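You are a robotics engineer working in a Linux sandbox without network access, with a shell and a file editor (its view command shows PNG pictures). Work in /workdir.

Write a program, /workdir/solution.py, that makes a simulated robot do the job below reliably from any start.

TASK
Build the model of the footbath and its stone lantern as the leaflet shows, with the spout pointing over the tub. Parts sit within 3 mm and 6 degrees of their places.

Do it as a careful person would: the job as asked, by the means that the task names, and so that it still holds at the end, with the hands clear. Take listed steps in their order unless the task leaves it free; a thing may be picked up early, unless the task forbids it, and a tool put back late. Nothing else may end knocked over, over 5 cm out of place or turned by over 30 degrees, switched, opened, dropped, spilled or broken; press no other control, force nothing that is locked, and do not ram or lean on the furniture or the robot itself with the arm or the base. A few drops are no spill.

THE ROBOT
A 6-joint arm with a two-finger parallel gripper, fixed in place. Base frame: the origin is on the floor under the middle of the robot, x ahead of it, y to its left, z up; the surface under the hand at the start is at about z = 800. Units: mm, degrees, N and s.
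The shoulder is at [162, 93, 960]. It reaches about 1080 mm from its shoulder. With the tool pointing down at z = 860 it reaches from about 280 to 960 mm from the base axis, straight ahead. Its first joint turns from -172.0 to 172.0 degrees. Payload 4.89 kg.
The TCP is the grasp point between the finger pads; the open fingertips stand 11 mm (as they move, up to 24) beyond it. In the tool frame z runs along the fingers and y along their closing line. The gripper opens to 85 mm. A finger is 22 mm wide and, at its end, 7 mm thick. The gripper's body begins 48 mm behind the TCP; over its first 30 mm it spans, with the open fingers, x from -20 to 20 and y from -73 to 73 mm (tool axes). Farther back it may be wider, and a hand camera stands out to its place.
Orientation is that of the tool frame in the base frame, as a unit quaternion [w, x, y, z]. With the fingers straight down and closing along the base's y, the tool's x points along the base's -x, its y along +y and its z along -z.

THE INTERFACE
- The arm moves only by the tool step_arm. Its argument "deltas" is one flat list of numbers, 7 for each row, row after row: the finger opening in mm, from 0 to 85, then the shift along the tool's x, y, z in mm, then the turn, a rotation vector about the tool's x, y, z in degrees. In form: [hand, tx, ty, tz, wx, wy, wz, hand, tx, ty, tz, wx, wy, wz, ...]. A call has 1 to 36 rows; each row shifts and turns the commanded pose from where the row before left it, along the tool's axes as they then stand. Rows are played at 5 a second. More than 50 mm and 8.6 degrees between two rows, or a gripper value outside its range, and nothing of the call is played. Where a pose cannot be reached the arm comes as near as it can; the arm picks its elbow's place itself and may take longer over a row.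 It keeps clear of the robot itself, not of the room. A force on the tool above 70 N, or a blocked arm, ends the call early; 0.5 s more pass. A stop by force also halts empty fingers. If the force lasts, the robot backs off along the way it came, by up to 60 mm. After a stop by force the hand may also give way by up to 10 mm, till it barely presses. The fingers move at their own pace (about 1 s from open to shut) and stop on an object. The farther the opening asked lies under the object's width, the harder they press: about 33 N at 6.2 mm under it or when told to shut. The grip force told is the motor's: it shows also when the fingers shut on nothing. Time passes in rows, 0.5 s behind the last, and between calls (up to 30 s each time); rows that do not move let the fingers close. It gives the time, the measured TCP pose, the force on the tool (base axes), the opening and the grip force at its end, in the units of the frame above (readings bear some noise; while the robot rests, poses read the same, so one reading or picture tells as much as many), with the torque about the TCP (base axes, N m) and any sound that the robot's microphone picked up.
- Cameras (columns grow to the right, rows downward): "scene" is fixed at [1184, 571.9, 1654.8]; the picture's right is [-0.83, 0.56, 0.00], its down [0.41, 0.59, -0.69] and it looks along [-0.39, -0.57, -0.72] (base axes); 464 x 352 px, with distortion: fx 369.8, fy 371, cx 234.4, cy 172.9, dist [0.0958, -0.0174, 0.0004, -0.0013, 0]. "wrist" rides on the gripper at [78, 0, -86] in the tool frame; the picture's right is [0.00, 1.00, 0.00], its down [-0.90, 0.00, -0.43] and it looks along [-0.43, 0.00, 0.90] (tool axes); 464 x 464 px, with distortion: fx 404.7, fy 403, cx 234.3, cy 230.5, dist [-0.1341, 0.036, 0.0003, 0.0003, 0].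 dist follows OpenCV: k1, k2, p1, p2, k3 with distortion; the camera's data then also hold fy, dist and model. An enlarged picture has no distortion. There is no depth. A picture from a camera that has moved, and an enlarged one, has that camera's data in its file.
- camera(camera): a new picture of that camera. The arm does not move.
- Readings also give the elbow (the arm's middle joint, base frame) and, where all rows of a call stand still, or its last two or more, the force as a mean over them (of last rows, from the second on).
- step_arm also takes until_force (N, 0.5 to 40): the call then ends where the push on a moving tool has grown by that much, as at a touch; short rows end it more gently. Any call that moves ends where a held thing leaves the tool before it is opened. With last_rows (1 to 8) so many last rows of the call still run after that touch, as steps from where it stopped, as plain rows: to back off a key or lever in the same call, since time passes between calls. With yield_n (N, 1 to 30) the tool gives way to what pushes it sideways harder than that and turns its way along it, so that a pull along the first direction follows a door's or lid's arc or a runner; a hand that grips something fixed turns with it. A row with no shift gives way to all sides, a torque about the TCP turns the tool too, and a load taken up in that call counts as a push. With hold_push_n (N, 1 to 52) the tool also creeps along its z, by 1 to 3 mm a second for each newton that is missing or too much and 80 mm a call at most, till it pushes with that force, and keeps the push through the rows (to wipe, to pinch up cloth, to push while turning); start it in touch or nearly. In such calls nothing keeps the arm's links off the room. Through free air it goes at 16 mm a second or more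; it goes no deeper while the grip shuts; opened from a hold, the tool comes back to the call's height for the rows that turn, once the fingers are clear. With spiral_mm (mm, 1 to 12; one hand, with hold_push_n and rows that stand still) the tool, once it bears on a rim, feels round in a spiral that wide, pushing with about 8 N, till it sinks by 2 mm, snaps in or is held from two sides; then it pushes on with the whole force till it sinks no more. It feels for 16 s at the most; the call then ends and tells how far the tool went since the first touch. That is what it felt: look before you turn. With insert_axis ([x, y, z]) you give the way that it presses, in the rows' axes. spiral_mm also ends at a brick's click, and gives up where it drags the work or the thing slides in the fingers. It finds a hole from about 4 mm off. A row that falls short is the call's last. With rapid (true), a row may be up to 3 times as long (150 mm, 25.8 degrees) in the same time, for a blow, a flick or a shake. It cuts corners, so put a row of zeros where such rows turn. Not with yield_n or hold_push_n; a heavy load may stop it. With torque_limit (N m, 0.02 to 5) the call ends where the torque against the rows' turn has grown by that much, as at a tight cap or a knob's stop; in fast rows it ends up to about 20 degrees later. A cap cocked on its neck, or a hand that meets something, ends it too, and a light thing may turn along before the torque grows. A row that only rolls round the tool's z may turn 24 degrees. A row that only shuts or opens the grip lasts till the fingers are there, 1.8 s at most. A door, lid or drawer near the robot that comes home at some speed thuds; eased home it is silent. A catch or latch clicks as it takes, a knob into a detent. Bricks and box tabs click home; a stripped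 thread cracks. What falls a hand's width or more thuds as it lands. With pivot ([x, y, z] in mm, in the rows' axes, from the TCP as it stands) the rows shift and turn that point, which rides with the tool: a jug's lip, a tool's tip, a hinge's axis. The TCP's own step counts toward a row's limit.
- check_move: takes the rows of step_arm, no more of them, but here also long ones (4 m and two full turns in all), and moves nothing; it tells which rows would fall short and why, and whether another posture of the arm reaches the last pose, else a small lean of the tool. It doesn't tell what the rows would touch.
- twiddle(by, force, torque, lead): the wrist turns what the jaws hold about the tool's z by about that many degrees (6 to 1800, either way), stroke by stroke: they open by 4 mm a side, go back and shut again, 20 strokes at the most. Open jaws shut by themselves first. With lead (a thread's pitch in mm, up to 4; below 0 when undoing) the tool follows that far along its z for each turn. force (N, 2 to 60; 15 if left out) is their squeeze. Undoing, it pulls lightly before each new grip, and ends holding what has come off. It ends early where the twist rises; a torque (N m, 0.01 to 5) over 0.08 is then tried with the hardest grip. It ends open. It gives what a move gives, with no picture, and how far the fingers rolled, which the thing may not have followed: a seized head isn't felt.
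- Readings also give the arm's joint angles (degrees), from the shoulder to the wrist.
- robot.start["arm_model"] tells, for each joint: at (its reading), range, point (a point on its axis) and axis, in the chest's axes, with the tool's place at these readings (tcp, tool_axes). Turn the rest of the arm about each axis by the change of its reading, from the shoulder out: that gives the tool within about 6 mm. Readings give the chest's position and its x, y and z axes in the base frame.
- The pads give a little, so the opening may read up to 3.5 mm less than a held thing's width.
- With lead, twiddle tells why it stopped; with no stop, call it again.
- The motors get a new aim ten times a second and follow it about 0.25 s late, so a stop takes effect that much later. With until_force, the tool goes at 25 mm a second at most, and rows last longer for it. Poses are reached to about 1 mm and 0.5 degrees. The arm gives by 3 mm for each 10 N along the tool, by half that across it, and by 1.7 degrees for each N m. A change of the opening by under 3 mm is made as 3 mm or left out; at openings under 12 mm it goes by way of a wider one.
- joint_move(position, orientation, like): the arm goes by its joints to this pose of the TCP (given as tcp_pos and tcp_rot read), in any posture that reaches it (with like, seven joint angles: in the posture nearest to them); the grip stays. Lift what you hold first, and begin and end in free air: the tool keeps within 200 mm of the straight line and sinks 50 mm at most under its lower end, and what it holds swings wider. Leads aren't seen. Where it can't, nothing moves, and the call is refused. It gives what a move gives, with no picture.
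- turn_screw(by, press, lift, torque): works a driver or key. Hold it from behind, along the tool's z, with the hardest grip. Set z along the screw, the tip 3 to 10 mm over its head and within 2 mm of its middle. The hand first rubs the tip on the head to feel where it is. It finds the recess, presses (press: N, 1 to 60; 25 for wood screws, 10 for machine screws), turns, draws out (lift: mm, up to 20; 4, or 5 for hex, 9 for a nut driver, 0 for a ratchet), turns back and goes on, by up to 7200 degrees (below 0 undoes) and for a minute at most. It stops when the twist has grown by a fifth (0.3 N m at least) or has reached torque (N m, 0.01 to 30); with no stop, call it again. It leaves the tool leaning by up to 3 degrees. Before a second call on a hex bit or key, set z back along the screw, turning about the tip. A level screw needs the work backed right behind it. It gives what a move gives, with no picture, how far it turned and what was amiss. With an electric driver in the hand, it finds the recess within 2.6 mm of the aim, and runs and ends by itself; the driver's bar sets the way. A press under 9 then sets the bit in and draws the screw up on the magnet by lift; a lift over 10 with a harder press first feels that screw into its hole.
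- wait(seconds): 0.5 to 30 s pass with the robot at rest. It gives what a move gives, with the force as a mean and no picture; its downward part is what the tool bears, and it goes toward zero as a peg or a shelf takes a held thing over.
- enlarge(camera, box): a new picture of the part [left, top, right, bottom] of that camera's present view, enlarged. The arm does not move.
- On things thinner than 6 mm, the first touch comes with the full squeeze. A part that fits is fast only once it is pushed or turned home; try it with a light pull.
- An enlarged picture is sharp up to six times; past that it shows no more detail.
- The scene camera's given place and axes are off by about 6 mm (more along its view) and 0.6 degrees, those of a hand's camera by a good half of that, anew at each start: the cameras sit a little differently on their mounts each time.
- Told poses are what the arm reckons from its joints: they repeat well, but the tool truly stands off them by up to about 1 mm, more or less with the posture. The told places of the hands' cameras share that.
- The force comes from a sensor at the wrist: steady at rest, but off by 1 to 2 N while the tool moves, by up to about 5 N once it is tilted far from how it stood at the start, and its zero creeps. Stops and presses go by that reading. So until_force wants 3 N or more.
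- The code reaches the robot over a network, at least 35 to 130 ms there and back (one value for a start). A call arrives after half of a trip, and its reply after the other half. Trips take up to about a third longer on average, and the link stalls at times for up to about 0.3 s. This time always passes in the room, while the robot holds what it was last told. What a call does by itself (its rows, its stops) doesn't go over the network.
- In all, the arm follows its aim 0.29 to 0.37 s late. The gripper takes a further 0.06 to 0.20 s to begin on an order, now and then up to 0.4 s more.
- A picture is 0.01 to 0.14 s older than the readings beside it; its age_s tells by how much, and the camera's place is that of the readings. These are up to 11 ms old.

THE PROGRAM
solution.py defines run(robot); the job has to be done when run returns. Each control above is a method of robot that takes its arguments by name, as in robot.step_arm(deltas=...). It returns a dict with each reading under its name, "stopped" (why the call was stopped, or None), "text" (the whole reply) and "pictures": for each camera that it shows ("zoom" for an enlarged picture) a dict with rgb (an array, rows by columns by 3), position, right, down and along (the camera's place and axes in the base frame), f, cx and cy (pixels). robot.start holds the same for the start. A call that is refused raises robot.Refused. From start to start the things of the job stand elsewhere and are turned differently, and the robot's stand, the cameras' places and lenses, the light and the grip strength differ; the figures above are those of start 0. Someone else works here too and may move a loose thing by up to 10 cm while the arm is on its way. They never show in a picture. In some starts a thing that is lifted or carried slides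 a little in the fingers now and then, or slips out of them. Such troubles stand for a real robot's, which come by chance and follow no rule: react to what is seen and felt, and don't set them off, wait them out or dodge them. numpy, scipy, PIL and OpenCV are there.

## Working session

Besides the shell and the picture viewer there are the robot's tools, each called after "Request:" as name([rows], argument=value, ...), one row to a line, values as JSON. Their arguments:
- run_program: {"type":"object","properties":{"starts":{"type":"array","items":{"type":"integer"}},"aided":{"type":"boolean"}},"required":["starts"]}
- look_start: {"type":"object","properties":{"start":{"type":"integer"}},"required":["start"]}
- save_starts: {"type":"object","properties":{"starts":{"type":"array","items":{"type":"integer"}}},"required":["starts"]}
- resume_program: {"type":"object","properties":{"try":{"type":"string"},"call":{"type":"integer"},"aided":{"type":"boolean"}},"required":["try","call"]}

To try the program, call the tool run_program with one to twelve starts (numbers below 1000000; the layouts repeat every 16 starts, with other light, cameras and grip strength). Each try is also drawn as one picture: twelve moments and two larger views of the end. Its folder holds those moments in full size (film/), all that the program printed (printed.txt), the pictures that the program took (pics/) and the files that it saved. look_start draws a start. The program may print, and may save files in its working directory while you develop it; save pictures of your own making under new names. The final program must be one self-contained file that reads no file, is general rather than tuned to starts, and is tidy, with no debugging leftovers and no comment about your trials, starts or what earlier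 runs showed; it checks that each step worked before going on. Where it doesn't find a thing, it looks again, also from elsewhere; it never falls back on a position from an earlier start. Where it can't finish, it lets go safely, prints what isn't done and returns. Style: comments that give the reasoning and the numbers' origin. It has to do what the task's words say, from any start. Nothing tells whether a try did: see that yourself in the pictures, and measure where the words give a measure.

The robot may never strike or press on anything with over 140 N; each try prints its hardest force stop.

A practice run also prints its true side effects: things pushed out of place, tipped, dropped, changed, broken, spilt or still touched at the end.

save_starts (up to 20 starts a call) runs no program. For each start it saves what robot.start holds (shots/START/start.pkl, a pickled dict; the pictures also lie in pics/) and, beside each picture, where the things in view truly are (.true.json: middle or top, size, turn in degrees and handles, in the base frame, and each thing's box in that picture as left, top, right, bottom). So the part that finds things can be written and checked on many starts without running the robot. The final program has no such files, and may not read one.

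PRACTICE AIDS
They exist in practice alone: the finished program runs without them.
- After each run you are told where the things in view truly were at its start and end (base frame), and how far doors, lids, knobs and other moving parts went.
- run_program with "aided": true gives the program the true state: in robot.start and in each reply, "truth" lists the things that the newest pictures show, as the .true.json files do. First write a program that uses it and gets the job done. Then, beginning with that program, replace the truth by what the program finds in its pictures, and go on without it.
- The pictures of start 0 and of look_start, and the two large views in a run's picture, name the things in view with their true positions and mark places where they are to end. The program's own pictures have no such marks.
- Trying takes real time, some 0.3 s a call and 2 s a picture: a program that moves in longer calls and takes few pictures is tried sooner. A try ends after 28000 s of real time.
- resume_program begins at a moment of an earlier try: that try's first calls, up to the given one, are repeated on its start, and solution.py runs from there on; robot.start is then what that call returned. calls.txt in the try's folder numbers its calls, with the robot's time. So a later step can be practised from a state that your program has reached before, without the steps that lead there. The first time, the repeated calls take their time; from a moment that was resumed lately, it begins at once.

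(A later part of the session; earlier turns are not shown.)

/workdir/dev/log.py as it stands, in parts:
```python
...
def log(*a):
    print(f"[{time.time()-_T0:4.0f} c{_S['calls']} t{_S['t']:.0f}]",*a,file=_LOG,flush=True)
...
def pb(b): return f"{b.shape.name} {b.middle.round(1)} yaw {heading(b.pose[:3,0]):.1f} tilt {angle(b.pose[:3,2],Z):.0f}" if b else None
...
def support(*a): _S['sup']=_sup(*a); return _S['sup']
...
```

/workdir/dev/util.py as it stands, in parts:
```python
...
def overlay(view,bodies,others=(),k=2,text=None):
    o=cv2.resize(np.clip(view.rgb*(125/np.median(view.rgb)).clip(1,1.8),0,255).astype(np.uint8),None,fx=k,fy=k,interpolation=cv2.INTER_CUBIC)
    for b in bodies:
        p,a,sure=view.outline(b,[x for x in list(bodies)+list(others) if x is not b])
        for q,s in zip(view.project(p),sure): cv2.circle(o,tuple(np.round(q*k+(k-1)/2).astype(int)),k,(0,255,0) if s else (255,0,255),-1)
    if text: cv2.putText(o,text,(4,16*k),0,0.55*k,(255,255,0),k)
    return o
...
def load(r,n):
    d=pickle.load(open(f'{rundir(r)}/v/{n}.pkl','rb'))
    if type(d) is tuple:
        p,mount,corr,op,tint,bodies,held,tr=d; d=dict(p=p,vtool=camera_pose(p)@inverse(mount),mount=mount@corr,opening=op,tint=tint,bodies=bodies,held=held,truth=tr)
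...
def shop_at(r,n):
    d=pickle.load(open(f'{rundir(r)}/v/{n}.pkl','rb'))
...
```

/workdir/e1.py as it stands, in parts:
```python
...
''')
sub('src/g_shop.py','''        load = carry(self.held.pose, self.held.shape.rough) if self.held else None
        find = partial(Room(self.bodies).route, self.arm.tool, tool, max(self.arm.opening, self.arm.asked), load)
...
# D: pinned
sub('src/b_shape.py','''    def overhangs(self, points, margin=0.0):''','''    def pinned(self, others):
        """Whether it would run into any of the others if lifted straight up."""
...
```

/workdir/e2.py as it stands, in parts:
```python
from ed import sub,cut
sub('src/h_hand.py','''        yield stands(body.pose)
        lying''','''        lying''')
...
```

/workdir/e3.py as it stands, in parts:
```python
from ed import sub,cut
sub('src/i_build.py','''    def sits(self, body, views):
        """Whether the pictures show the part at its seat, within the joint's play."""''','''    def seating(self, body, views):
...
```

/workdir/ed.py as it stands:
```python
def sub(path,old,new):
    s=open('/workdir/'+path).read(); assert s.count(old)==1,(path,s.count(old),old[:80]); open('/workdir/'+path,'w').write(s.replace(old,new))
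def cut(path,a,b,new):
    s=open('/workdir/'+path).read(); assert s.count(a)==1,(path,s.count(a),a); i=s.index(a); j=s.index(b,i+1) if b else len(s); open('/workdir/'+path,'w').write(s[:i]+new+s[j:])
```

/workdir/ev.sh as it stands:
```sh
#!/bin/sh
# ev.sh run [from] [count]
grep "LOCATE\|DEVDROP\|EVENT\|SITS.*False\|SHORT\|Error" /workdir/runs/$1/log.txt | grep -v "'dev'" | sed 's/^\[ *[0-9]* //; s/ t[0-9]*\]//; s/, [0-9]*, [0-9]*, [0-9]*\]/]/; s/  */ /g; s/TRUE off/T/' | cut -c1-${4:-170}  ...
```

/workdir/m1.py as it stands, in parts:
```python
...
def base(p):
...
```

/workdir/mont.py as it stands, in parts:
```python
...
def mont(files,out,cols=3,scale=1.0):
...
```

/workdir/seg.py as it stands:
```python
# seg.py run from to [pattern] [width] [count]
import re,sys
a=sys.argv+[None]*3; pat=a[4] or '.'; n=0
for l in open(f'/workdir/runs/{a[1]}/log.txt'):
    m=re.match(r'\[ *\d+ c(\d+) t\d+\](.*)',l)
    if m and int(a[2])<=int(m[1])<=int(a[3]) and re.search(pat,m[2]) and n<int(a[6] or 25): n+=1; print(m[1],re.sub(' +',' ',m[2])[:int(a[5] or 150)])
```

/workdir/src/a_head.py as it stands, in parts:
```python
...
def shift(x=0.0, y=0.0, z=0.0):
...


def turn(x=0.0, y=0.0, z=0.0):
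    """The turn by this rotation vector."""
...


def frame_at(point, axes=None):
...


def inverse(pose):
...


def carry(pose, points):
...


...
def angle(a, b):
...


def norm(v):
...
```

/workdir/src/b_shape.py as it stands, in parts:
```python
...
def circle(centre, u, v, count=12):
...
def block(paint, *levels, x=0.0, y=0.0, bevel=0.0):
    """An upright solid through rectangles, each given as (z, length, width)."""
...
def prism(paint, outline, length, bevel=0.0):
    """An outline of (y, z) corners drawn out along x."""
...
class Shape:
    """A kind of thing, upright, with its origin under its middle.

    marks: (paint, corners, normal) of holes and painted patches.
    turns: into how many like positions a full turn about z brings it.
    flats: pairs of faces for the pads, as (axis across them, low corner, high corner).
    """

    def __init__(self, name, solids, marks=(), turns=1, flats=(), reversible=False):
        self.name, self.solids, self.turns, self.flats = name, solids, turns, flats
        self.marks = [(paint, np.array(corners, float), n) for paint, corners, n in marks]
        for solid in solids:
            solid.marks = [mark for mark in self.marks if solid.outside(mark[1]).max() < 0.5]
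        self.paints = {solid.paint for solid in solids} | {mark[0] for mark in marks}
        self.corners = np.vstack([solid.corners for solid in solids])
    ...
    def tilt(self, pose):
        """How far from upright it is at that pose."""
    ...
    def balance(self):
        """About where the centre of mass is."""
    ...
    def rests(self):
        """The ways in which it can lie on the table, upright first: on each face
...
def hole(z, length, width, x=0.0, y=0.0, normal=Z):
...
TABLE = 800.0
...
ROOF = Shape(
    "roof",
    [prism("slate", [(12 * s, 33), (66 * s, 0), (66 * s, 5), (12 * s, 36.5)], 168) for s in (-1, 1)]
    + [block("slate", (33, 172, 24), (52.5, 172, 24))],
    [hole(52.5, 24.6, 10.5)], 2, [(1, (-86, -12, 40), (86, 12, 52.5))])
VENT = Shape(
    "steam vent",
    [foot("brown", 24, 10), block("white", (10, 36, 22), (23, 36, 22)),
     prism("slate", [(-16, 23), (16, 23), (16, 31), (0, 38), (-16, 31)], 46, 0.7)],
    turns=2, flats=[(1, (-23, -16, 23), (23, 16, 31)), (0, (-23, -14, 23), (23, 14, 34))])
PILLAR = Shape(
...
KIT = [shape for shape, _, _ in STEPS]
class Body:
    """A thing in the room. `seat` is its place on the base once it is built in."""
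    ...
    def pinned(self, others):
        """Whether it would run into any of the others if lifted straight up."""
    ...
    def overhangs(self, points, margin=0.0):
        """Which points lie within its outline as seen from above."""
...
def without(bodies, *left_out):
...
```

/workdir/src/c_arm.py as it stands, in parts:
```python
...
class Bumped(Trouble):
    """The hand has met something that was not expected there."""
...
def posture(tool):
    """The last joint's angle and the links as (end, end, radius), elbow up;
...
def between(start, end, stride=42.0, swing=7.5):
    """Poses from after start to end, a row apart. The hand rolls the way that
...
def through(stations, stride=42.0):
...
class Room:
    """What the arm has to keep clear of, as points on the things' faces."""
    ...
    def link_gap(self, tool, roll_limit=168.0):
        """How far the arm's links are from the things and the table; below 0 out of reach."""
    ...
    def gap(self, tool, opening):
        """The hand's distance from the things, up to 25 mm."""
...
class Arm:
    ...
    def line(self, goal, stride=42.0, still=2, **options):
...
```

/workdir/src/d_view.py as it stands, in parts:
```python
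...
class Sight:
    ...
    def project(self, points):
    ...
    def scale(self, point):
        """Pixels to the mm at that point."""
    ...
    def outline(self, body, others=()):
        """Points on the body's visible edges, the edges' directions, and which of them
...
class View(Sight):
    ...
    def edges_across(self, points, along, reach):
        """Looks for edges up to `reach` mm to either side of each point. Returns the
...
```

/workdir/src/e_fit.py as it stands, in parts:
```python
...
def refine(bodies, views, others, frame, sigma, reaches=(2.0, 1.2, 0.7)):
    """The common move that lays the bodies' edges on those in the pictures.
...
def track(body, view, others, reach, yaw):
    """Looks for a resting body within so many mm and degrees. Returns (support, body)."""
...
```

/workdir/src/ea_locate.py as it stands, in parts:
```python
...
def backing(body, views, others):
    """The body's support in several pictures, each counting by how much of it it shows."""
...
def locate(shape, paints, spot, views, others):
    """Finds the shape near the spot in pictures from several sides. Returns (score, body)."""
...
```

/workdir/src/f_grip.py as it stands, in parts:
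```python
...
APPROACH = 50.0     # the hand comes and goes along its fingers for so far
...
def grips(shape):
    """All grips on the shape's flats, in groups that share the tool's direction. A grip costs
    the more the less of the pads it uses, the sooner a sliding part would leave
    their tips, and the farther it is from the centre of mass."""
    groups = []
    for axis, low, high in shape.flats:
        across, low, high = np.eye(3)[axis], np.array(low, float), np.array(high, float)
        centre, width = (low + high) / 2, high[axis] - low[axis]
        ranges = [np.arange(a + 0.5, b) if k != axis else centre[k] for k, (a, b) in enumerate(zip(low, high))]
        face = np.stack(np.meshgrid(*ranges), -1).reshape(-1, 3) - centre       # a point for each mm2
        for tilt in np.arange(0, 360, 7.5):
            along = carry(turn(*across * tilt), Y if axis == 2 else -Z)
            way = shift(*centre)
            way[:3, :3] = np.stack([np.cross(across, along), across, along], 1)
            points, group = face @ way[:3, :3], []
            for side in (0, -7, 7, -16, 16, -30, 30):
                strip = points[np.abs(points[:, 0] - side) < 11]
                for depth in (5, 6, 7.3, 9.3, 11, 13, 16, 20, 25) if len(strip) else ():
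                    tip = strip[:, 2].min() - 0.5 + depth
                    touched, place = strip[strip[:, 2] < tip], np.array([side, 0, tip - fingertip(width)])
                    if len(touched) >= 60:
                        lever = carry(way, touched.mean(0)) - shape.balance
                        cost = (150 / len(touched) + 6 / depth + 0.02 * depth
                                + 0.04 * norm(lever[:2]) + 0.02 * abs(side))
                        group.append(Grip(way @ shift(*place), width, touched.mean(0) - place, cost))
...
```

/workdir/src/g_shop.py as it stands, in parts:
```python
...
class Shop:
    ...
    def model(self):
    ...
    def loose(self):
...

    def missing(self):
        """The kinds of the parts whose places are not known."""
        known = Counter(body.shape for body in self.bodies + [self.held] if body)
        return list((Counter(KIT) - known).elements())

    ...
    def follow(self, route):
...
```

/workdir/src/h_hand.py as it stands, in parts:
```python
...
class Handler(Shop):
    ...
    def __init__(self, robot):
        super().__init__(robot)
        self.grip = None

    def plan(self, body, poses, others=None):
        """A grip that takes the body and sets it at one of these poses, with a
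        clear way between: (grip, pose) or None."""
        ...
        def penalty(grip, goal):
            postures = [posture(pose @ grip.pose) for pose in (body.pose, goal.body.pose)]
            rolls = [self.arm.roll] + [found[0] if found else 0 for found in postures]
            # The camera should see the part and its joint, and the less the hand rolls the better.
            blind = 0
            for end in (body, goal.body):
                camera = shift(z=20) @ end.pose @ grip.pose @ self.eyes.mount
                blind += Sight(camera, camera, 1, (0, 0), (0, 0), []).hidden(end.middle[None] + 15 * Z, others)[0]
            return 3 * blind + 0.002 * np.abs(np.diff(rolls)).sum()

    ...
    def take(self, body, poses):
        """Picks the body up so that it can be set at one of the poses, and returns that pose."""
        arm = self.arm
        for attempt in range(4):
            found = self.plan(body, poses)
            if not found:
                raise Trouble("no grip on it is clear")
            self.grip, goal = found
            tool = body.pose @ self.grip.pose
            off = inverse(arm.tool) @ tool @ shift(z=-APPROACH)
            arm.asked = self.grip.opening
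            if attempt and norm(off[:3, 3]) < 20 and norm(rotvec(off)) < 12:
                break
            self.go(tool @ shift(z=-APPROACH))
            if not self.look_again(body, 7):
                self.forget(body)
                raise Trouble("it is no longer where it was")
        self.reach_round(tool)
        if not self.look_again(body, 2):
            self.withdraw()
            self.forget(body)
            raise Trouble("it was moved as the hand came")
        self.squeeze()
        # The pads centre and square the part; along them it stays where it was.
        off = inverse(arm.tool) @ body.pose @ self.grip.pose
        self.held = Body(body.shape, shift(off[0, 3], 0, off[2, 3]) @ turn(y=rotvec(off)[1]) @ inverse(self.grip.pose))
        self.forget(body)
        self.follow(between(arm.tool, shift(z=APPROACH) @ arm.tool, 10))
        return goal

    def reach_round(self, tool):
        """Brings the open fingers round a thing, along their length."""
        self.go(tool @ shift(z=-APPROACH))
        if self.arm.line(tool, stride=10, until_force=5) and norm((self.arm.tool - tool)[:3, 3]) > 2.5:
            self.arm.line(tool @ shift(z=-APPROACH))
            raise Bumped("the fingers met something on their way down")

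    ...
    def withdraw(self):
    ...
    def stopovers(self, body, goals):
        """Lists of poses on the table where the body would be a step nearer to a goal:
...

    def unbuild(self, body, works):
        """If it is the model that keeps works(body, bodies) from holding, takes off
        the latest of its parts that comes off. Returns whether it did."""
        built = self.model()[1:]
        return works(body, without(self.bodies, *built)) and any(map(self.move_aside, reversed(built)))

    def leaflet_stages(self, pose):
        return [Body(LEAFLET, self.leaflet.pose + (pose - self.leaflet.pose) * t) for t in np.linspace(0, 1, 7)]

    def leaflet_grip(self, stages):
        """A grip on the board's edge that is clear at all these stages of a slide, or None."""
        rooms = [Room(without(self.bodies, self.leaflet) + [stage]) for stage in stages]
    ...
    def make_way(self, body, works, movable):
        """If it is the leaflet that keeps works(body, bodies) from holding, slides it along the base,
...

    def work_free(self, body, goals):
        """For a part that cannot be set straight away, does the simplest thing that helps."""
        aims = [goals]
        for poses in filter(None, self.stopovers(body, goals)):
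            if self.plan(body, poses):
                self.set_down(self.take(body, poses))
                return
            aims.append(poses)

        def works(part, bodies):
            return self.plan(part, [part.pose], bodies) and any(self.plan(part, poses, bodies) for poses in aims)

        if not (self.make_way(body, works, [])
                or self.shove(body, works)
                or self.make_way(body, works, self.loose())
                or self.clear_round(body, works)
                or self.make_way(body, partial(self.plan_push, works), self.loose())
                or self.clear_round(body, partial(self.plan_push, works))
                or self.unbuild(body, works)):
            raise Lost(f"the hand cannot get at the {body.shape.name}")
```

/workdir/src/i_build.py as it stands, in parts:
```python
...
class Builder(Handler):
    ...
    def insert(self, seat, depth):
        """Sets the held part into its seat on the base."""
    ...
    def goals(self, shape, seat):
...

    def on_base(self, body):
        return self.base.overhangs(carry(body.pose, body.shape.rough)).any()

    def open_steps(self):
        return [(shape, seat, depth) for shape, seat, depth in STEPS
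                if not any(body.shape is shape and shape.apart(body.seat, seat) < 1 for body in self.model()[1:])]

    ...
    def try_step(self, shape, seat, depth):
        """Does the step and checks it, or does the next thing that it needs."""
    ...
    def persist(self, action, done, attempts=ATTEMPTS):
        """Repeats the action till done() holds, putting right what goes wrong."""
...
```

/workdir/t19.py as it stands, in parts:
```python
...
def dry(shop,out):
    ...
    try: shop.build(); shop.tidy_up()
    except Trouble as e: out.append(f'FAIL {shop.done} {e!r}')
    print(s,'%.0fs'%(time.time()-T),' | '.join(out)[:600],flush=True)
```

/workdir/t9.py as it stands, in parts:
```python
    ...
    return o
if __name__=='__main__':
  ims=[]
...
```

```bash
cd /workdir && ./ev.sh 037_start161 1 200 | tail -n 44 | head -12; python3 seg.py 037_start161 700 745 . 190 24; cat show.py
```

```text
c703 SITS v273 long beam False 0.21 T [ 0.4 1.7 -0.7] tilt 0 (mine 0)
c711 DEVDROP light box [ -66.9 -153.41 129.72]
c724 LOCATE light box [724. -29. 818.] [277] 0.79 light box [813.5 -61.7 812. ] yaw -133.2 tilt 90 2.5s
c751 SITS v291 post False 0.23 T [ 0.5 2.8 -0.2] tilt 0 (mine 0)
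c751 SITS v291 post False 0.34 T [ 0.5 1.9 -0.2] tilt 0 (mine 0)
c751 SITS v291 long beam False 0.04 T [-0.1 2.7 -1. ] tilt 0 (mine 180)
c751 SITS v291 long beam False 0.22 T [-0.1 1.9 -1. ] tilt 0 (mine 0)
c751 SITS v291 stone pillar False 0.34 
c751 EVENT slide 148.0
c770 EVENT park stone hat [ 702. -231.1 813.5] yaw 60.0 tilt 0
c782 EVENT Bumped('the fingers met something on their way down')
c789 EVENT Bumped('the fingers met something on their way down')
700  face [676. 9. 840.] 324.0 True roll 103.5 1.7s next v272 missing 0
702  face [676. 9. 840.] 324.0 True roll 121.1 1.6s next v273 missing 0
703  SITS v273 tub True 0.00 TRUE off [ 0.4 2.2 -0.7] tilt 0 (mine 0)
703  SITS v273 spout True 0.00 TRUE off [-0.1 3.7 -0.2] tilt 0 (mine 0)
703  SITS v273 bench True 0.00 TRUE off [0.4 2.6 0.3] tilt 0 (mine 0)
703  SITS v273 bench True 0.00 TRUE off [0.4 1.9 0.3] tilt 0 (mine 0)
703  SITS v273 post False 0.23 TRUE off [1. 2.7 0.1] tilt 0 (mine 0)
703  SITS v273 post True 0.00 TRUE off [-0.2 2.7 0. ] tilt 0 (mine 0)
703  SITS v273 post False 0.26 TRUE off [1. 1.8 0.1] tilt 0 (mine 0)
703  SITS v273 post True 0.00 TRUE off [-0.2 1.8 0. ] tilt 0 (mine 0)
703  SITS v273 short beam True 0.00 TRUE off [ 0.8 2.2 -0.7] tilt 0 (mine 0)
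703  SITS v273 short beam True 0.00 TRUE off [ 2. 2.2 -0.7] tilt 0 (mine 0)
703  SITS v273 long beam False 0.03 TRUE off [ 0.4 2.6 -0.7] tilt 0 (mine 180)
703  SITS v273 long beam False 0.21 TRUE off [ 0.4 1.7 -0.7] tilt 0 (mine 0)
703  SITS v273 gable True 0.00 TRUE off [ 2. 2.2 -0.7] tilt 0 (mine 0)
703  SITS v273 gable True 0.00 TRUE off [-0.2 2.2 -0.7] tilt 0 (mine 0)
703  SITS v273 long beam True 0.00 TRUE off [ 0.4 2.2 -0.7] tilt 0 (mine 0)
703  SITS v273 roof True 0.74 TRUE off [ 0.4 1.2 -0.4] tilt 0 (mine 0)
703  SITS v273 steam vent True 0.87 
703  SITS v273 stone pillar True 0.80 
703  STEP 18 light box
703  plan light box [ 834.2 -117.5 813.5] yaw 61.4 tilt 0 w 24.0 at [ 2.53 0. 29.25] lean [7, 8] cost 1.19 rolls [103, 89] 0.7s
705  track v274 0.96 light box [ 833.9 -116.8 813.6] yaw 61.4 tilt 0 moved [-0.31 0.7 0.06] 
705  plan light box [ 833.9 -116.8 813.6] yaw 61.4 tilt 0 w 24.0 at [ 2.53 0. 29.25] lean [7, 8] cost 1.19 rolls [103, 89] 0.6s
# show.py run cols scale n[p|r] ...   (p: paint map, r: raw)
exec(open('/workdir/dev/util.py').read())
ims=[]
for a in sys.argv[4:]:
    run=sys.argv[1]
    if ':' in a: run,a=a.split(':')
    v=load(run,int(a.rstrip('pr')))
    ims.append(paintmap(v) if a[-1]=='p' else overlay(v,[] if a[-1]=='r' else v.bodies+[v.held]*bool(v.held),k=1,text=a))
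mont(ims,'/workdir/view/a.png',int(sys.argv[2]),float(sys.argv[3]))
```

```bash
cd /workdir && export OMP_NUM_THREADS=1; cat > t32.py <<'E'
exec(open('dev/util.py').read())
V=[load('037_start165',k) for k in range(186,190)]; o=V[0].bodies
r=locate(ROOF,ROOF.paints,np.array([397,-393,828.]),V,o); b=r[1]; print(r[0],backing(b,V,o),[round(support(b,v,o),2) for v in V])
W=[load('037_start172',k) for k in (193,195)]+[load('037_start167',193)]
cv2.imwrite('view/a.png',np.vstack([np.hstack([overlay(v,[b],k=1) for v in V[:3]]),np.hstack([overlay(v,[],k=1) for v in W])])[...,::-1])
E
python3 t32.py
```

```text
0.46128147611117787 0.4436857548561755 [0.5, 0.45, 0.51, 0.29]
```

View /workdir/view/a.png

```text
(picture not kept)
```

```bash
cd /workdir && python3 seg.py 037_start161 770 800 . 210 22; python3 show.py 037_start161 3 0.9 301 302 303
```

```text
770  took; opening 36.0 held vs grip [-0.22 0. 0.1 0. 0. 0. ]
770  EVENT park stone hat [ 702. -231.1 813.5] yaw 60.0 tilt 0
772  inhand v296 [-0.15 0.01 0.09 0.01 0.02 -0.05] sup 0.95 0.0s
774  step_arm 14 {'until_force': 3} -> stopped in row 7: touch tcp [ 701. -233. 831.5] F [-1.3 0. 1.8] op 36.0 
774  lower 3: proud 8.3 off [ 0.04 -0.13]
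777  track v297 0.95 stone hat [ 701.8 -231. 813.5] yaw 60.3 tilt 0 moved [-0.15 0.09 -0.01] 
777  STEP 19 stone hat
777  plan stone hat [ 701.8 -231. 813.5] yaw 60.3 tilt 0 w 36.0 at [ 0. 0. 25.25] lean [0, 0] cost 1.94 rolls [89, 86] 0.5s
779  track v298 0.98 stone hat [ 701.9 -231.2 813.5] yaw 60.4 tilt 0 moved [ 0.08 -0.21 -0.03] 
779  plan stone hat [ 701.9 -231.2 813.5] yaw 60.4 tilt 0 w 36.0 at [ 0. 0. 25.25] lean [0, 0] cost 1.94 rolls [88, 86] 0.5s
781  step_arm 8 {'until_force': 5} -> stopped in row 7: touch tcp [ 701.8 -231.6 834.2] F [ 0. -0.5 1.5] op 44.4 
782  EVENT Bumped('the fingers met something on their way down')
783  step_arm 6 {'until_force': 15} -> - tcp [ 701.6 -231.5 905. ] F [-0.14 -0.43 -0.24] op 44.4 
784  track v299 0.98 stone hat [ 701.8 -231.4 813.5] yaw 60.4 tilt 0 moved [-0.15 -0.2 -0. ] 
784  STEP 19 stone hat
784  plan stone hat [ 701.8 -231.4 813.5] yaw 60.4 tilt 0 w 36.0 at [ 0. 0. 25.25] lean [0, 0] cost 1.94 rolls [88, 86] 0.5s
786  track v300 0.98 stone hat [ 701.6 -231.3 813.5] yaw 60.4 tilt 0 moved [-0.2 0.15 0.01] 
786  plan stone hat [ 701.6 -231.3 813.5] yaw 60.4 tilt 0 w 36.0 at [ 0. 0. 25.25] lean [0, 0] cost 1.94 rolls [88, 86] 0.5s
788  step_arm 8 {'until_force': 5} -> stopped in row 7: touch tcp [ 702. -231. 833.9] F [ 0.3 -0.4 1.3] op 44.4 
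789  EVENT Bumped('the fingers met something on their way down')
790  step_arm 6 {'until_force': 15} -> - tcp [ 701.6 -231.2 905.2] F [-0.14 -0.42 -0.26] op 44.4 
791  track v301 0.97 stone hat [ 701.8 -231.4 813.5] yaw 60.3 tilt 0 moved [ 0.25 -0.13 0. ] 
```

View /workdir/view/a.png

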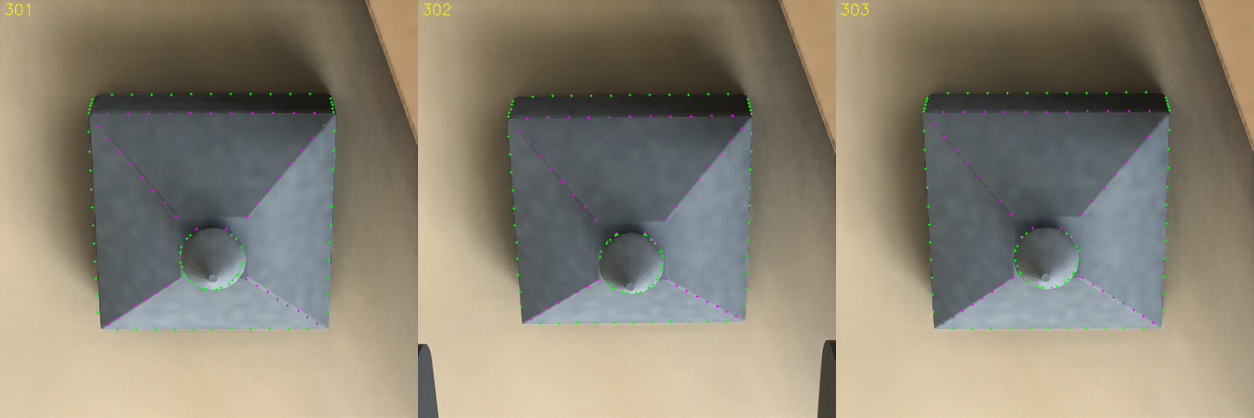

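```bash
cd /workdir && cat > t33.py <<'E'
exec(open('dev/util.py').read())
shop=shop_at('037_start161',300); tool=frame_at((701.8,-231.4,834),shop.arm.tool); print(tool)
for b in shop.bodies:
    r=Room([b]); g=r.gap(tool,44.4); l=r.link_gap(tool)
    if g<25 or l<70: print(pb(b),round(g),round(l))
for a,b,r in posture(tool)[1]: print(a,b,r)
v=load('037_start161',300); print([(t['name'],t['centre'],t['yaw']) for n in range(292,300) for t in load('037_start161',n).truth or [] if t['name'] in('leaflet','parts holder')][:3], pb(shop.rack))
E
python3 t33.py; ls runs/037_start161/film; python3 seg.py 037_start161 751 770 'leaflet|until' 190 8; python3 -c "
import sys,glob,cv2; sys.path.insert(0,'.')
from mont import mont
f=sorted(glob.glob('runs/037_start161/film/*.png')); mont([cv2.imread(x)[...,::-1] for x in f[9:11]+f[-1:]],'view/a.png',3,1.0)"
```

```text
[[   0.5     0.87   -0.    701.8 ]
 [   0.87   -0.5    -0.   -231.4 ]
 [  -0.     -0.     -1.    834.  ]
 [   0.      0.      0.      1.  ]]
rack [ 798.7 -358.9  809. ] yaw 83.8 tilt 0 13 96
stone hat [ 701.8 -231.4  813.5] yaw 60.4 tilt 0 5 96
[131.32 118.14 960.  ] [ 345.37  -11.07 1303.67] 62
[ 274.05 -129.21 1303.67] [ 356.74    7.77 1303.67] 68
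[ 274.05 -129.21 1303.67] [ 550.98 -288.2  1076.2 ] 64
[ 540.64 -305.33 1076.2 ] [ 616.61 -179.48 1076.2 ] 62
[ 616.61 -179.48 1076.2 ] [ 702.22 -231.16 1076.1 ] 55
[ 702.22 -231.16 1076.1 ] [ 701.99 -231.29  944.  ] 48
[] rack [ 798.7 -358.9  809. ] yaw 83.8 tilt 0
00_0s.png
01_55s.png
02_116s.png
03_188s.png
04_293s.png
05_457s.png
06_634s.png
07_826s.png
08_1022s.png
09_1283s.png
10_1590s.png
11_1915s.png
751  leaflet grip (array([196.84, 150.28, 261.94]), array([-0.34, -0.46, -0.82])) 0.0s
751  leaflet grip (array([-202.86, 148.57, 258.92]), array([ 0.64, -0.38, -0.67])) 0.1s
753  step_arm 8 {'until_force': 5} -> - tcp [ 395.6 -437.1 1059.4] F [-1.95 0.15 3.53] op 48.5 
755  step_arm 36 {'until_force': 20} -> - tcp [ 393.6 -79.7 1059.3] F [-2.5 0.3 3.3] op 2.9 
756  step_arm 5 {'until_force': 20} -> - tcp [ 393.7 -48.6 1059.3] F [-1.8 0.19 3.44] op 2.9 
763  leaflet [170.8 133.4 -0. ] vs guess [-0. 0. -0.] v293 
767  step_arm 7 {'until_force': 5} -> - tcp [ 806.8 -538.3 828.1] F [-0.66 -0.03 2.25] op 43.9 
```

View /workdir/view/a.png

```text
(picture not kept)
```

```bash
cd /workdir && python3 seg.py 037_start161 236 290 'STEP|track|LOCATE|EVENT|DEV|took|stopped' 170 18; cat > t34.py <<'E'
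exec(open('dev/util.py').read())
last=None
for n in range(60,140):
    d=pickle.load(open(f'runs/037_start161/v/{n}.pkl','rb')); g=sorted([(*t['centre'][:2],t['yaw']) for t in d['truth'] or [] if t['name'] in('white gable',)])
    if len(g)==2 and g!=last: print(n,d['calls'],g); last=g
E
python3 t34.py; grep -h "no longer\|was moved" runs/03[0237]*/log.txt | wc -l;  grep -h -B1 "no longer\|was moved" runs/03[0237]*/log.txt | grep track | awk '{print $7,$8}' | sort | uniq -c | tr '\n' ' '
```

```text
242  step_arm 13 {'until_force': 4} -> stopped in row 12: touch tcp [717.5 63.6 872.7] F [ 0.2 -0.7 0. ] op 13.9 
255  STEP 7 post
257  track v110 0.23 post [ 745.6 -433. 854.8] yaw 89.8 tilt 0 moved [-0.21 -4.41 -0. ] TRUE off [ 0.4 -5. 1.2] tilt 14 (mine 0)
257  EVENT Trouble('it is no longer where it was')
258  STEP 7 post
269  LOCATE post [ 741. -409. 818.] [112, 113, 114, 115] 0.84 post [ 746.1 -437.8 856. ] yaw 172.3 tilt 14 TRUE off [-0.1 -0.2 0. ] tilt 14 (mine 14) 3.4s
271  track v116 0.97 post [ 746.5 -437.8 856. ] yaw 173.4 tilt 14 moved [0.33 0.03 0.03] TRUE off [-0.5 -0.2 0. ] tilt 14 (mine 14)
274  track v117 0.82 post [ 746.2 -437.8 856. ] yaw 174.4 tilt 14 moved [-0.24 0.03 -0. ] TRUE off [-0.2 -0.2 0. ] tilt 14 (mine 14)
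276  took; opening 13.9 held vs grip [-0.41 0. 0.68 0. -0.1 0. ]
283  step_arm 13 {'until_force': 4} -> stopped in row 12: touch tcp [718.4 -70.4 880.1] F [ 0.5 -0.7 1. ] op 13.9 
287  STEP 8 short beam
289  track v123 0.98 short beam [680.4 170.8 805.6] yaw 20.0 tilt 0 moved [0.77 0.91 0.08] TRUE off [-0.4 0.2 -0.6] tilt 0 (mine 0)
60 129 [(794.0, -407.0, 84.0), (805.0, -308.0, 84.0)]
118 278 [(679.0, -325.0, 67.0), (794.0, -236.0, 81.0)]
13
      1 0.03 bench       1 0.06 light       1 0.08 gable       1 0.10 bench       1 0.10 gable       1 0.10 long       1 0.12 bench       1 0.14 tub       1 0.17 short       1 0.20 long       1 0.23 post       1 0.29 bench       1 0.34 short 
```

```bash
cd /workdir && export OMP_NUM_THREADS=1 OPENBLAS_NUM_THREADS=1; cat > e4.py <<'E'
from ed import sub,cut
sub('src/h_hand.py','''        self.grip = None

''','''        self.grip = None
        self.bumps = []     # tool poses at which a grip has failed

''')
sub('src/h_hand.py','''            return 3 * blind + 0.002''','''            # What has stopped the hand once is likely to do so again.
            tool = body.pose @ grip.pose
            failed = sum(norm((tool - bump)[:3, 3]) < 30 and np.abs(np.diag(inverse(bump) @ tool)).min() > 0.97
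                         for bump in self.bumps)
            return 3 * (blind + failed) + 0.002''')
sub('src/h_hand.py','''            self.arm.line(tool @ shift(z=-APPROACH))
            raise Bumped''','''            self.bumps.append(tool)
            self.arm.line(tool @ shift(z=-APPROACH))
            raise Bumped''')
sub('src/h_hand.py','''            self.withdraw()
            raise Bumped("the fingers did not''','''            self.bumps.append(self.arm.tool)
            self.withdraw()
            raise Bumped("the fingers did not''')
sub('src/h_hand.py','''        self.follow(between(arm.tool, shift(z=APPROACH) @ arm.tool, 10))
''','''        # Askew in a hole, it would jam unless it is first drawn out along its own axis.
        out = body.pose[:3, 2] if angle(body.pose[:3, 2], Z) < 25 else Z
        self.follow(through([shift(*way) @ arm.tool for way in (0 * Z, 15 * out, APPROACH * Z)], 10))
''')
E
python3 e4.py; cat > t35.py <<'E'
import sys; sys.argv=sys.argv[:1]
exec(open('t19.py').read())
run='037_start172'; shop=shop_at(run,196); out=[]; dry(shop,out)
V=[load(run,k) for k in range(193,197)]; r=locate(VENT,VENT.paints,np.array([655,-158,826.]),V,shop.bodies); b=r[1]; print(r[0],pb(b)); shop.bodies.append(b)
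built=shop.model()[1:]; goals=shop.goals(*shop.open_steps()[0][:2]); print([round(VENT.tilt(r)) for r in VENT.rests])
aims=list(filter(None,shop.stopovers(b,goals))); print([(round(VENT.tilt(a[0])),len(a)) for a in aims])
for o in (shop.bodies,without(shop.bodies,*built),without(shop.bodies,*built,shop.leaflet),[shop.base]):
    print(b.pinned(without(o,b)),bool(shop.plan(b,[b.pose],o)),[int(bool(shop.plan(b,a,o))) for a in aims])
E
python3 t35.py
```

```text
0.9501545201079511 steam vent [ 655.2 -153.1  835.3] yaw -76.9 tilt 156
[0, 69, 69, 156, 52]
[(0, 12), (0, 2), (0, 2), (69, 12), (69, 2), (69, 2), (69, 1), (69, 4), (69, 4), (52, 1), (52, 3), (52, 3)]
True False [0, 0, 0, 0, 0, 0, 0, 0, 0, 0, 0, 0]
False True [0, 0, 0, 0, 0, 0, 0, 0, 0, 0, 0, 0]
False True [0, 0, 0, 1, 1, 1, 1, 1, 1, 0, 0, 0]
False True [0, 0, 0, 1, 1, 1, 1, 1, 1, 0, 0, 0]
```

```bash
cd /workdir && export OMP_NUM_THREADS=1 OPENBLAS_NUM_THREADS=1; cat > e5.py <<'E'
from ed import sub,cut
cut('src/h_hand.py','    def unbuild(','    def leaflet_stages(','')
sub('src/h_hand.py','''    def work_free(self, body, goals):''','''    def unbuild(self, body, works):
        """For a part that has fallen into the model, takes off the latest of the model's parts that
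        comes off, if on the bare base works(body, bodies) would hold. Returns whether it got on."""
        def works_alone(part, bodies):
            return works(part, [other for other in bodies if other.shape not in KIT])

        if works_alone(body, self.bodies):
            return any(map(self.move_aside, reversed(self.model()[1:])))
        return self.make_way(body, works_alone, self.loose())

    def work_free(self, body, goals):''')
sub('src/h_hand.py','or self.unbuild(body, works)):','or self.on_base(body) and self.unbuild(body, works)):')
cut('src/i_build.py','    def on_base(','    def open_steps(','')
sub('src/g_shop.py','''    def missing(self):''','''    def on_base(self, body):
        return self.base.overhangs(carry(body.pose, body.shape.rough)).any()

    def missing(self):''')
# roof: grips on the slopes, and tipping over the eave
sub('src/b_shape.py','''    flats: pairs of faces for the pads, as (axis across them, low corner, high corner).
''','''    flats: pairs of faces for the pads, as (axis across them, low corner, high corner),
        and for slanting ones the frame in which these are given.
''')
sub('src/b_shape.py','''    [hole(52.5, 24.6, 10.5)], 2, [(1, (-86, -12, 40), (86, 12, 52.5))])
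''','''    [hole(52.5, 24.6, 10.5)], 2,
    [(1, (-86, -12, 40), (86, 12, 52.5))]
    + [(2, (-12, -30, -2.2), (12, 0, 2.2), turn(z=way) @ shift(0, 66, 2.5) @ turn(x=-31)) for way in (0, 180)])
# Upside down, the roof is taken by a slope and stood on the other eave, 10 degrees past its balance.
ROOF.rests.append(shift(z=TABLE) @ turn(x=56) @ shift(y=66))
''')
sub('src/f_grip.py','for axis, low, high in shape.flats:','for axis, low, high, *frame in shape.flats:')
sub('src/f_grip.py','''            points, group = face @ way[:3, :3], []
''','''            points, group = face @ way[:3, :3], []
            way = frame[0] @ way if frame else way
''')
E
python3 e5.py; python3 build.py; cat >> t35.py <<'E'
T=time.time(); n0=shop.done
try: shop.persist(lambda: shop.try_step(*shop.open_steps()[0]), lambda: shop.done>n0)
except Trouble as e: out.append(f'FAIL {shop.done} {e!r}')
print('\n%.0fs'%(time.time()-T),' | '.join(out)[:1000],flush=True)
E
cat > t36.py <<'E'
import sys; sys.argv=sys.argv[:1]
exec(open('t19.py').read())
run='037_start165'; shop=shop_at(run,189); out=[]; dry(shop,out)
V=[load(run,k) for k in range(186,190)]; o=shop.bodies
r=locate(ROOF,ROOF.paints,np.array([397,-393,828.]),V,o); b=r[1]; print(r[0],pb(b),[round(ROOF.tilt(r)) for r in ROOF.rests]); ims=[]
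for v in V:
    p,a,s=v.outline(b,o); _,off,st=v.edges_across(p[s],a[s],1.0); sl=np.hypot(.5,.9/v.scale(b.middle)); f=(np.minimum(1,1.5*st)*np.exp(-(off/sl)**4)).max(1)
    im=overlay(v,[],k=3); px=v.project(p[s])*3+1
    for q,g in zip(px,f): cv2.circle(im,tuple(q.round().astype(int)),1,(0,255,0) if g>.5 else (255,0,0),-1)
    c=px.mean(0).astype(int).clip(380,1010); ims.append(im[c[1]-380:c[1]+380,c[0]-380:c[0]+380])
cv2.imwrite('view/a.png',np.hstack(ims[1:3])[...,::-1])
shop.bodies.append(b); T=time.time()
try: shop.try_step(*shop.open_steps()[0])
except Trouble as e: out.append(f'FAIL {shop.done} {e!r}')
print('%.0fs'%(time.time()-T),' | '.join(out)[:1000],shop.grip and angle(shop.arm.tool[:3,2],-Z),flush=True)
E
(timeout 560 python3 t35.py > o1.txt 2>&1 & timeout 560 python3 t36.py > o2.txt 2>&1; wait); tail -2 o1.txt; cat o2.txt
```

```text
built 2228 lines
0.4612979995696814 roof [ 397.6 -393.7  827.6] yaw 39.0 tilt 139 [0, 87, 180, 139, 56]
4s 15:park roof [ 403.1 -398.6  869.4] yaw -120.0 tilt 56 68.53097648022107
```

View /workdir/view/a.png

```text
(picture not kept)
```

```bash
cd /workdir && export OMP_NUM_THREADS=1 OPENBLAS_NUM_THREADS=1; cat > t37.py <<'E'
exec(open('dev/util.py').read()); import re,os
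S={'table':[],'hand':[],'over':[]}
for d in sorted(glob.glob('runs/032_*')):
    run=os.path.basename(d); L=open(d+'/log.txt').read()
    if 'STEP 15' not in L: continue
    L=L[L.index('STEP 15'):L.find('STEP 16')]
    for n in re.findall(r'track v(\d+) \S+ roof',L)[:1]:
        v=load(run,int(n)); b=[b for b in v.bodies if b.shape is ROOF][0]; S['table'].append(([v],track(b,v,without(v.bodies,b),7,9)[1].pose,without(v.bodies,b)))
    for n in re.findall(r'inhand v(\d+)',L)[1:2]:
        v=load(run,int(n)); S['hand'].append(([v],v.held.pose,v.bodies))
V=[load('037_start165',k) for k in range(182,190)]; S['over'].append((V,locate(ROOF,ROOF.paints,np.array([397,-393,828.]),V[4:],V[0].bodies)[1].pose,V[0].bodies))
def mkroof(l=168,e=66,t=5,top=36.5,bl=172,w=24,h=52.5): return Shape('roof',[prism("slate", [(12 * s, 33), (e * s, 0), (e * s, t), (12 * s, top)], l) for s in (-1, 1)]+ [block("slate", (33, bl, w), (h, bl, w))],[hole(h, 24.6, 10.5)], 2)
def ev(**k):
    sh=mkroof(**k); r=[]
    for key,items in S.items():
        s=[]
        for V,p,o in items:
            b=Body(sh,p); b.pose=refine([b],V,o,frame_at(b.middle),(2,2,.3,.2,.2,1))@p; s.append(np.mean([support(b,v,o) for v in V]))
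        r.append(np.mean(s))
    return np.array(r)
if __name__=='__main__':
    for l in (168,169,169.5,170,170.5,171,172): print('l',l,ev(l=l))
    for key,vals in dict(e=(65.5,66.5,67),t=(4,6),top=(35.5,37.5,38.5),bl=(170,171,173),w=(23,25),h=(52,53)).items(): print(key,*[f'{x}{ev(l=170,**{key:x})}' for x in vals])
E
python3 t37.py; cat o1.txt | tail -3; pgrep -fa t35
```

```text
l 168 [0.88 0.91 0.45]
l 169 [0.87 0.9  0.49]
l 169.5 [0.88 0.9  0.53]
l 170 [0.91 0.9  0.59]
l 170.5 [0.92 0.9  0.63]
l 171 [0.91 0.9  0.67]
l 172 [0.95 0.89 0.7 ]
e 65.5[0.85 0.87 0.57] 66.5[0.89 0.89 0.58] 67[0.77 0.82 0.56]
t 4[0.87 0.87 0.58] 6[0.9  0.9  0.59]
top 35.5[0.85 0.89 0.57] 37.5[0.93 0.88 0.6 ] 38.5[0.88 0.87 0.58]
bl 170[0.87 0.89 0.55] 171[0.9  0.89 0.59] 173[0.86 0.89 0.56]
w 23[0.9  0.87 0.58] 25[0.85 0.86 0.65]
h 52[0.92 0.89 0.58] 53[0.86 0.9  0.58]
```

```bash
cd /workdir && export OMP_NUM_THREADS=1 OPENBLAS_NUM_THREADS=1; sed -i 's/out=\[\]; dry/out=type("L",(list,),dict(append=lambda s,x:print(round(time.time()-T),x,flush=True)))(); dry/' t35.py; (timeout 3000 python3 -u t35.py > o1.txt 2>&1 &) ; cat > t38.py <<'E'
exec(open('t37.py').read().split("if __name__")[0])
P=dict(l=172,e=66,t=5,top=36.5,bl=172,w=24,h=52.5); best=ev(**P)
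for it in range(3):
    for k in P:
        for d in (-.5,.5):
            while True:
                Q=dict(P,**{k:P[k]+d*(2 if k in('top','t') else 1)}); s=ev(**Q)
                if s.sum()>best.sum()+.003: P,best=Q,s
                else: break
print(P,best); sh=mkroof(**P); ims=[]
for V,p,o in S['table'][:2]+S['hand'][:2]:
    b=Body(sh,p); b.pose=refine([b],V,o,frame_at(b.middle),(2,2,.3,.2,.2,1))@p; ims.append(overlay(V[0],[b],o,k=1))
mont(ims,'view/a.png',2,1.4)
E
python3 t38.py
```

```text
{'l': 172, 'e': 66, 't': 5, 'top': 36.5, 'bl': 172.5, 'w': 24.5, 'h': 52.5} [0.93 0.89 0.76]
```

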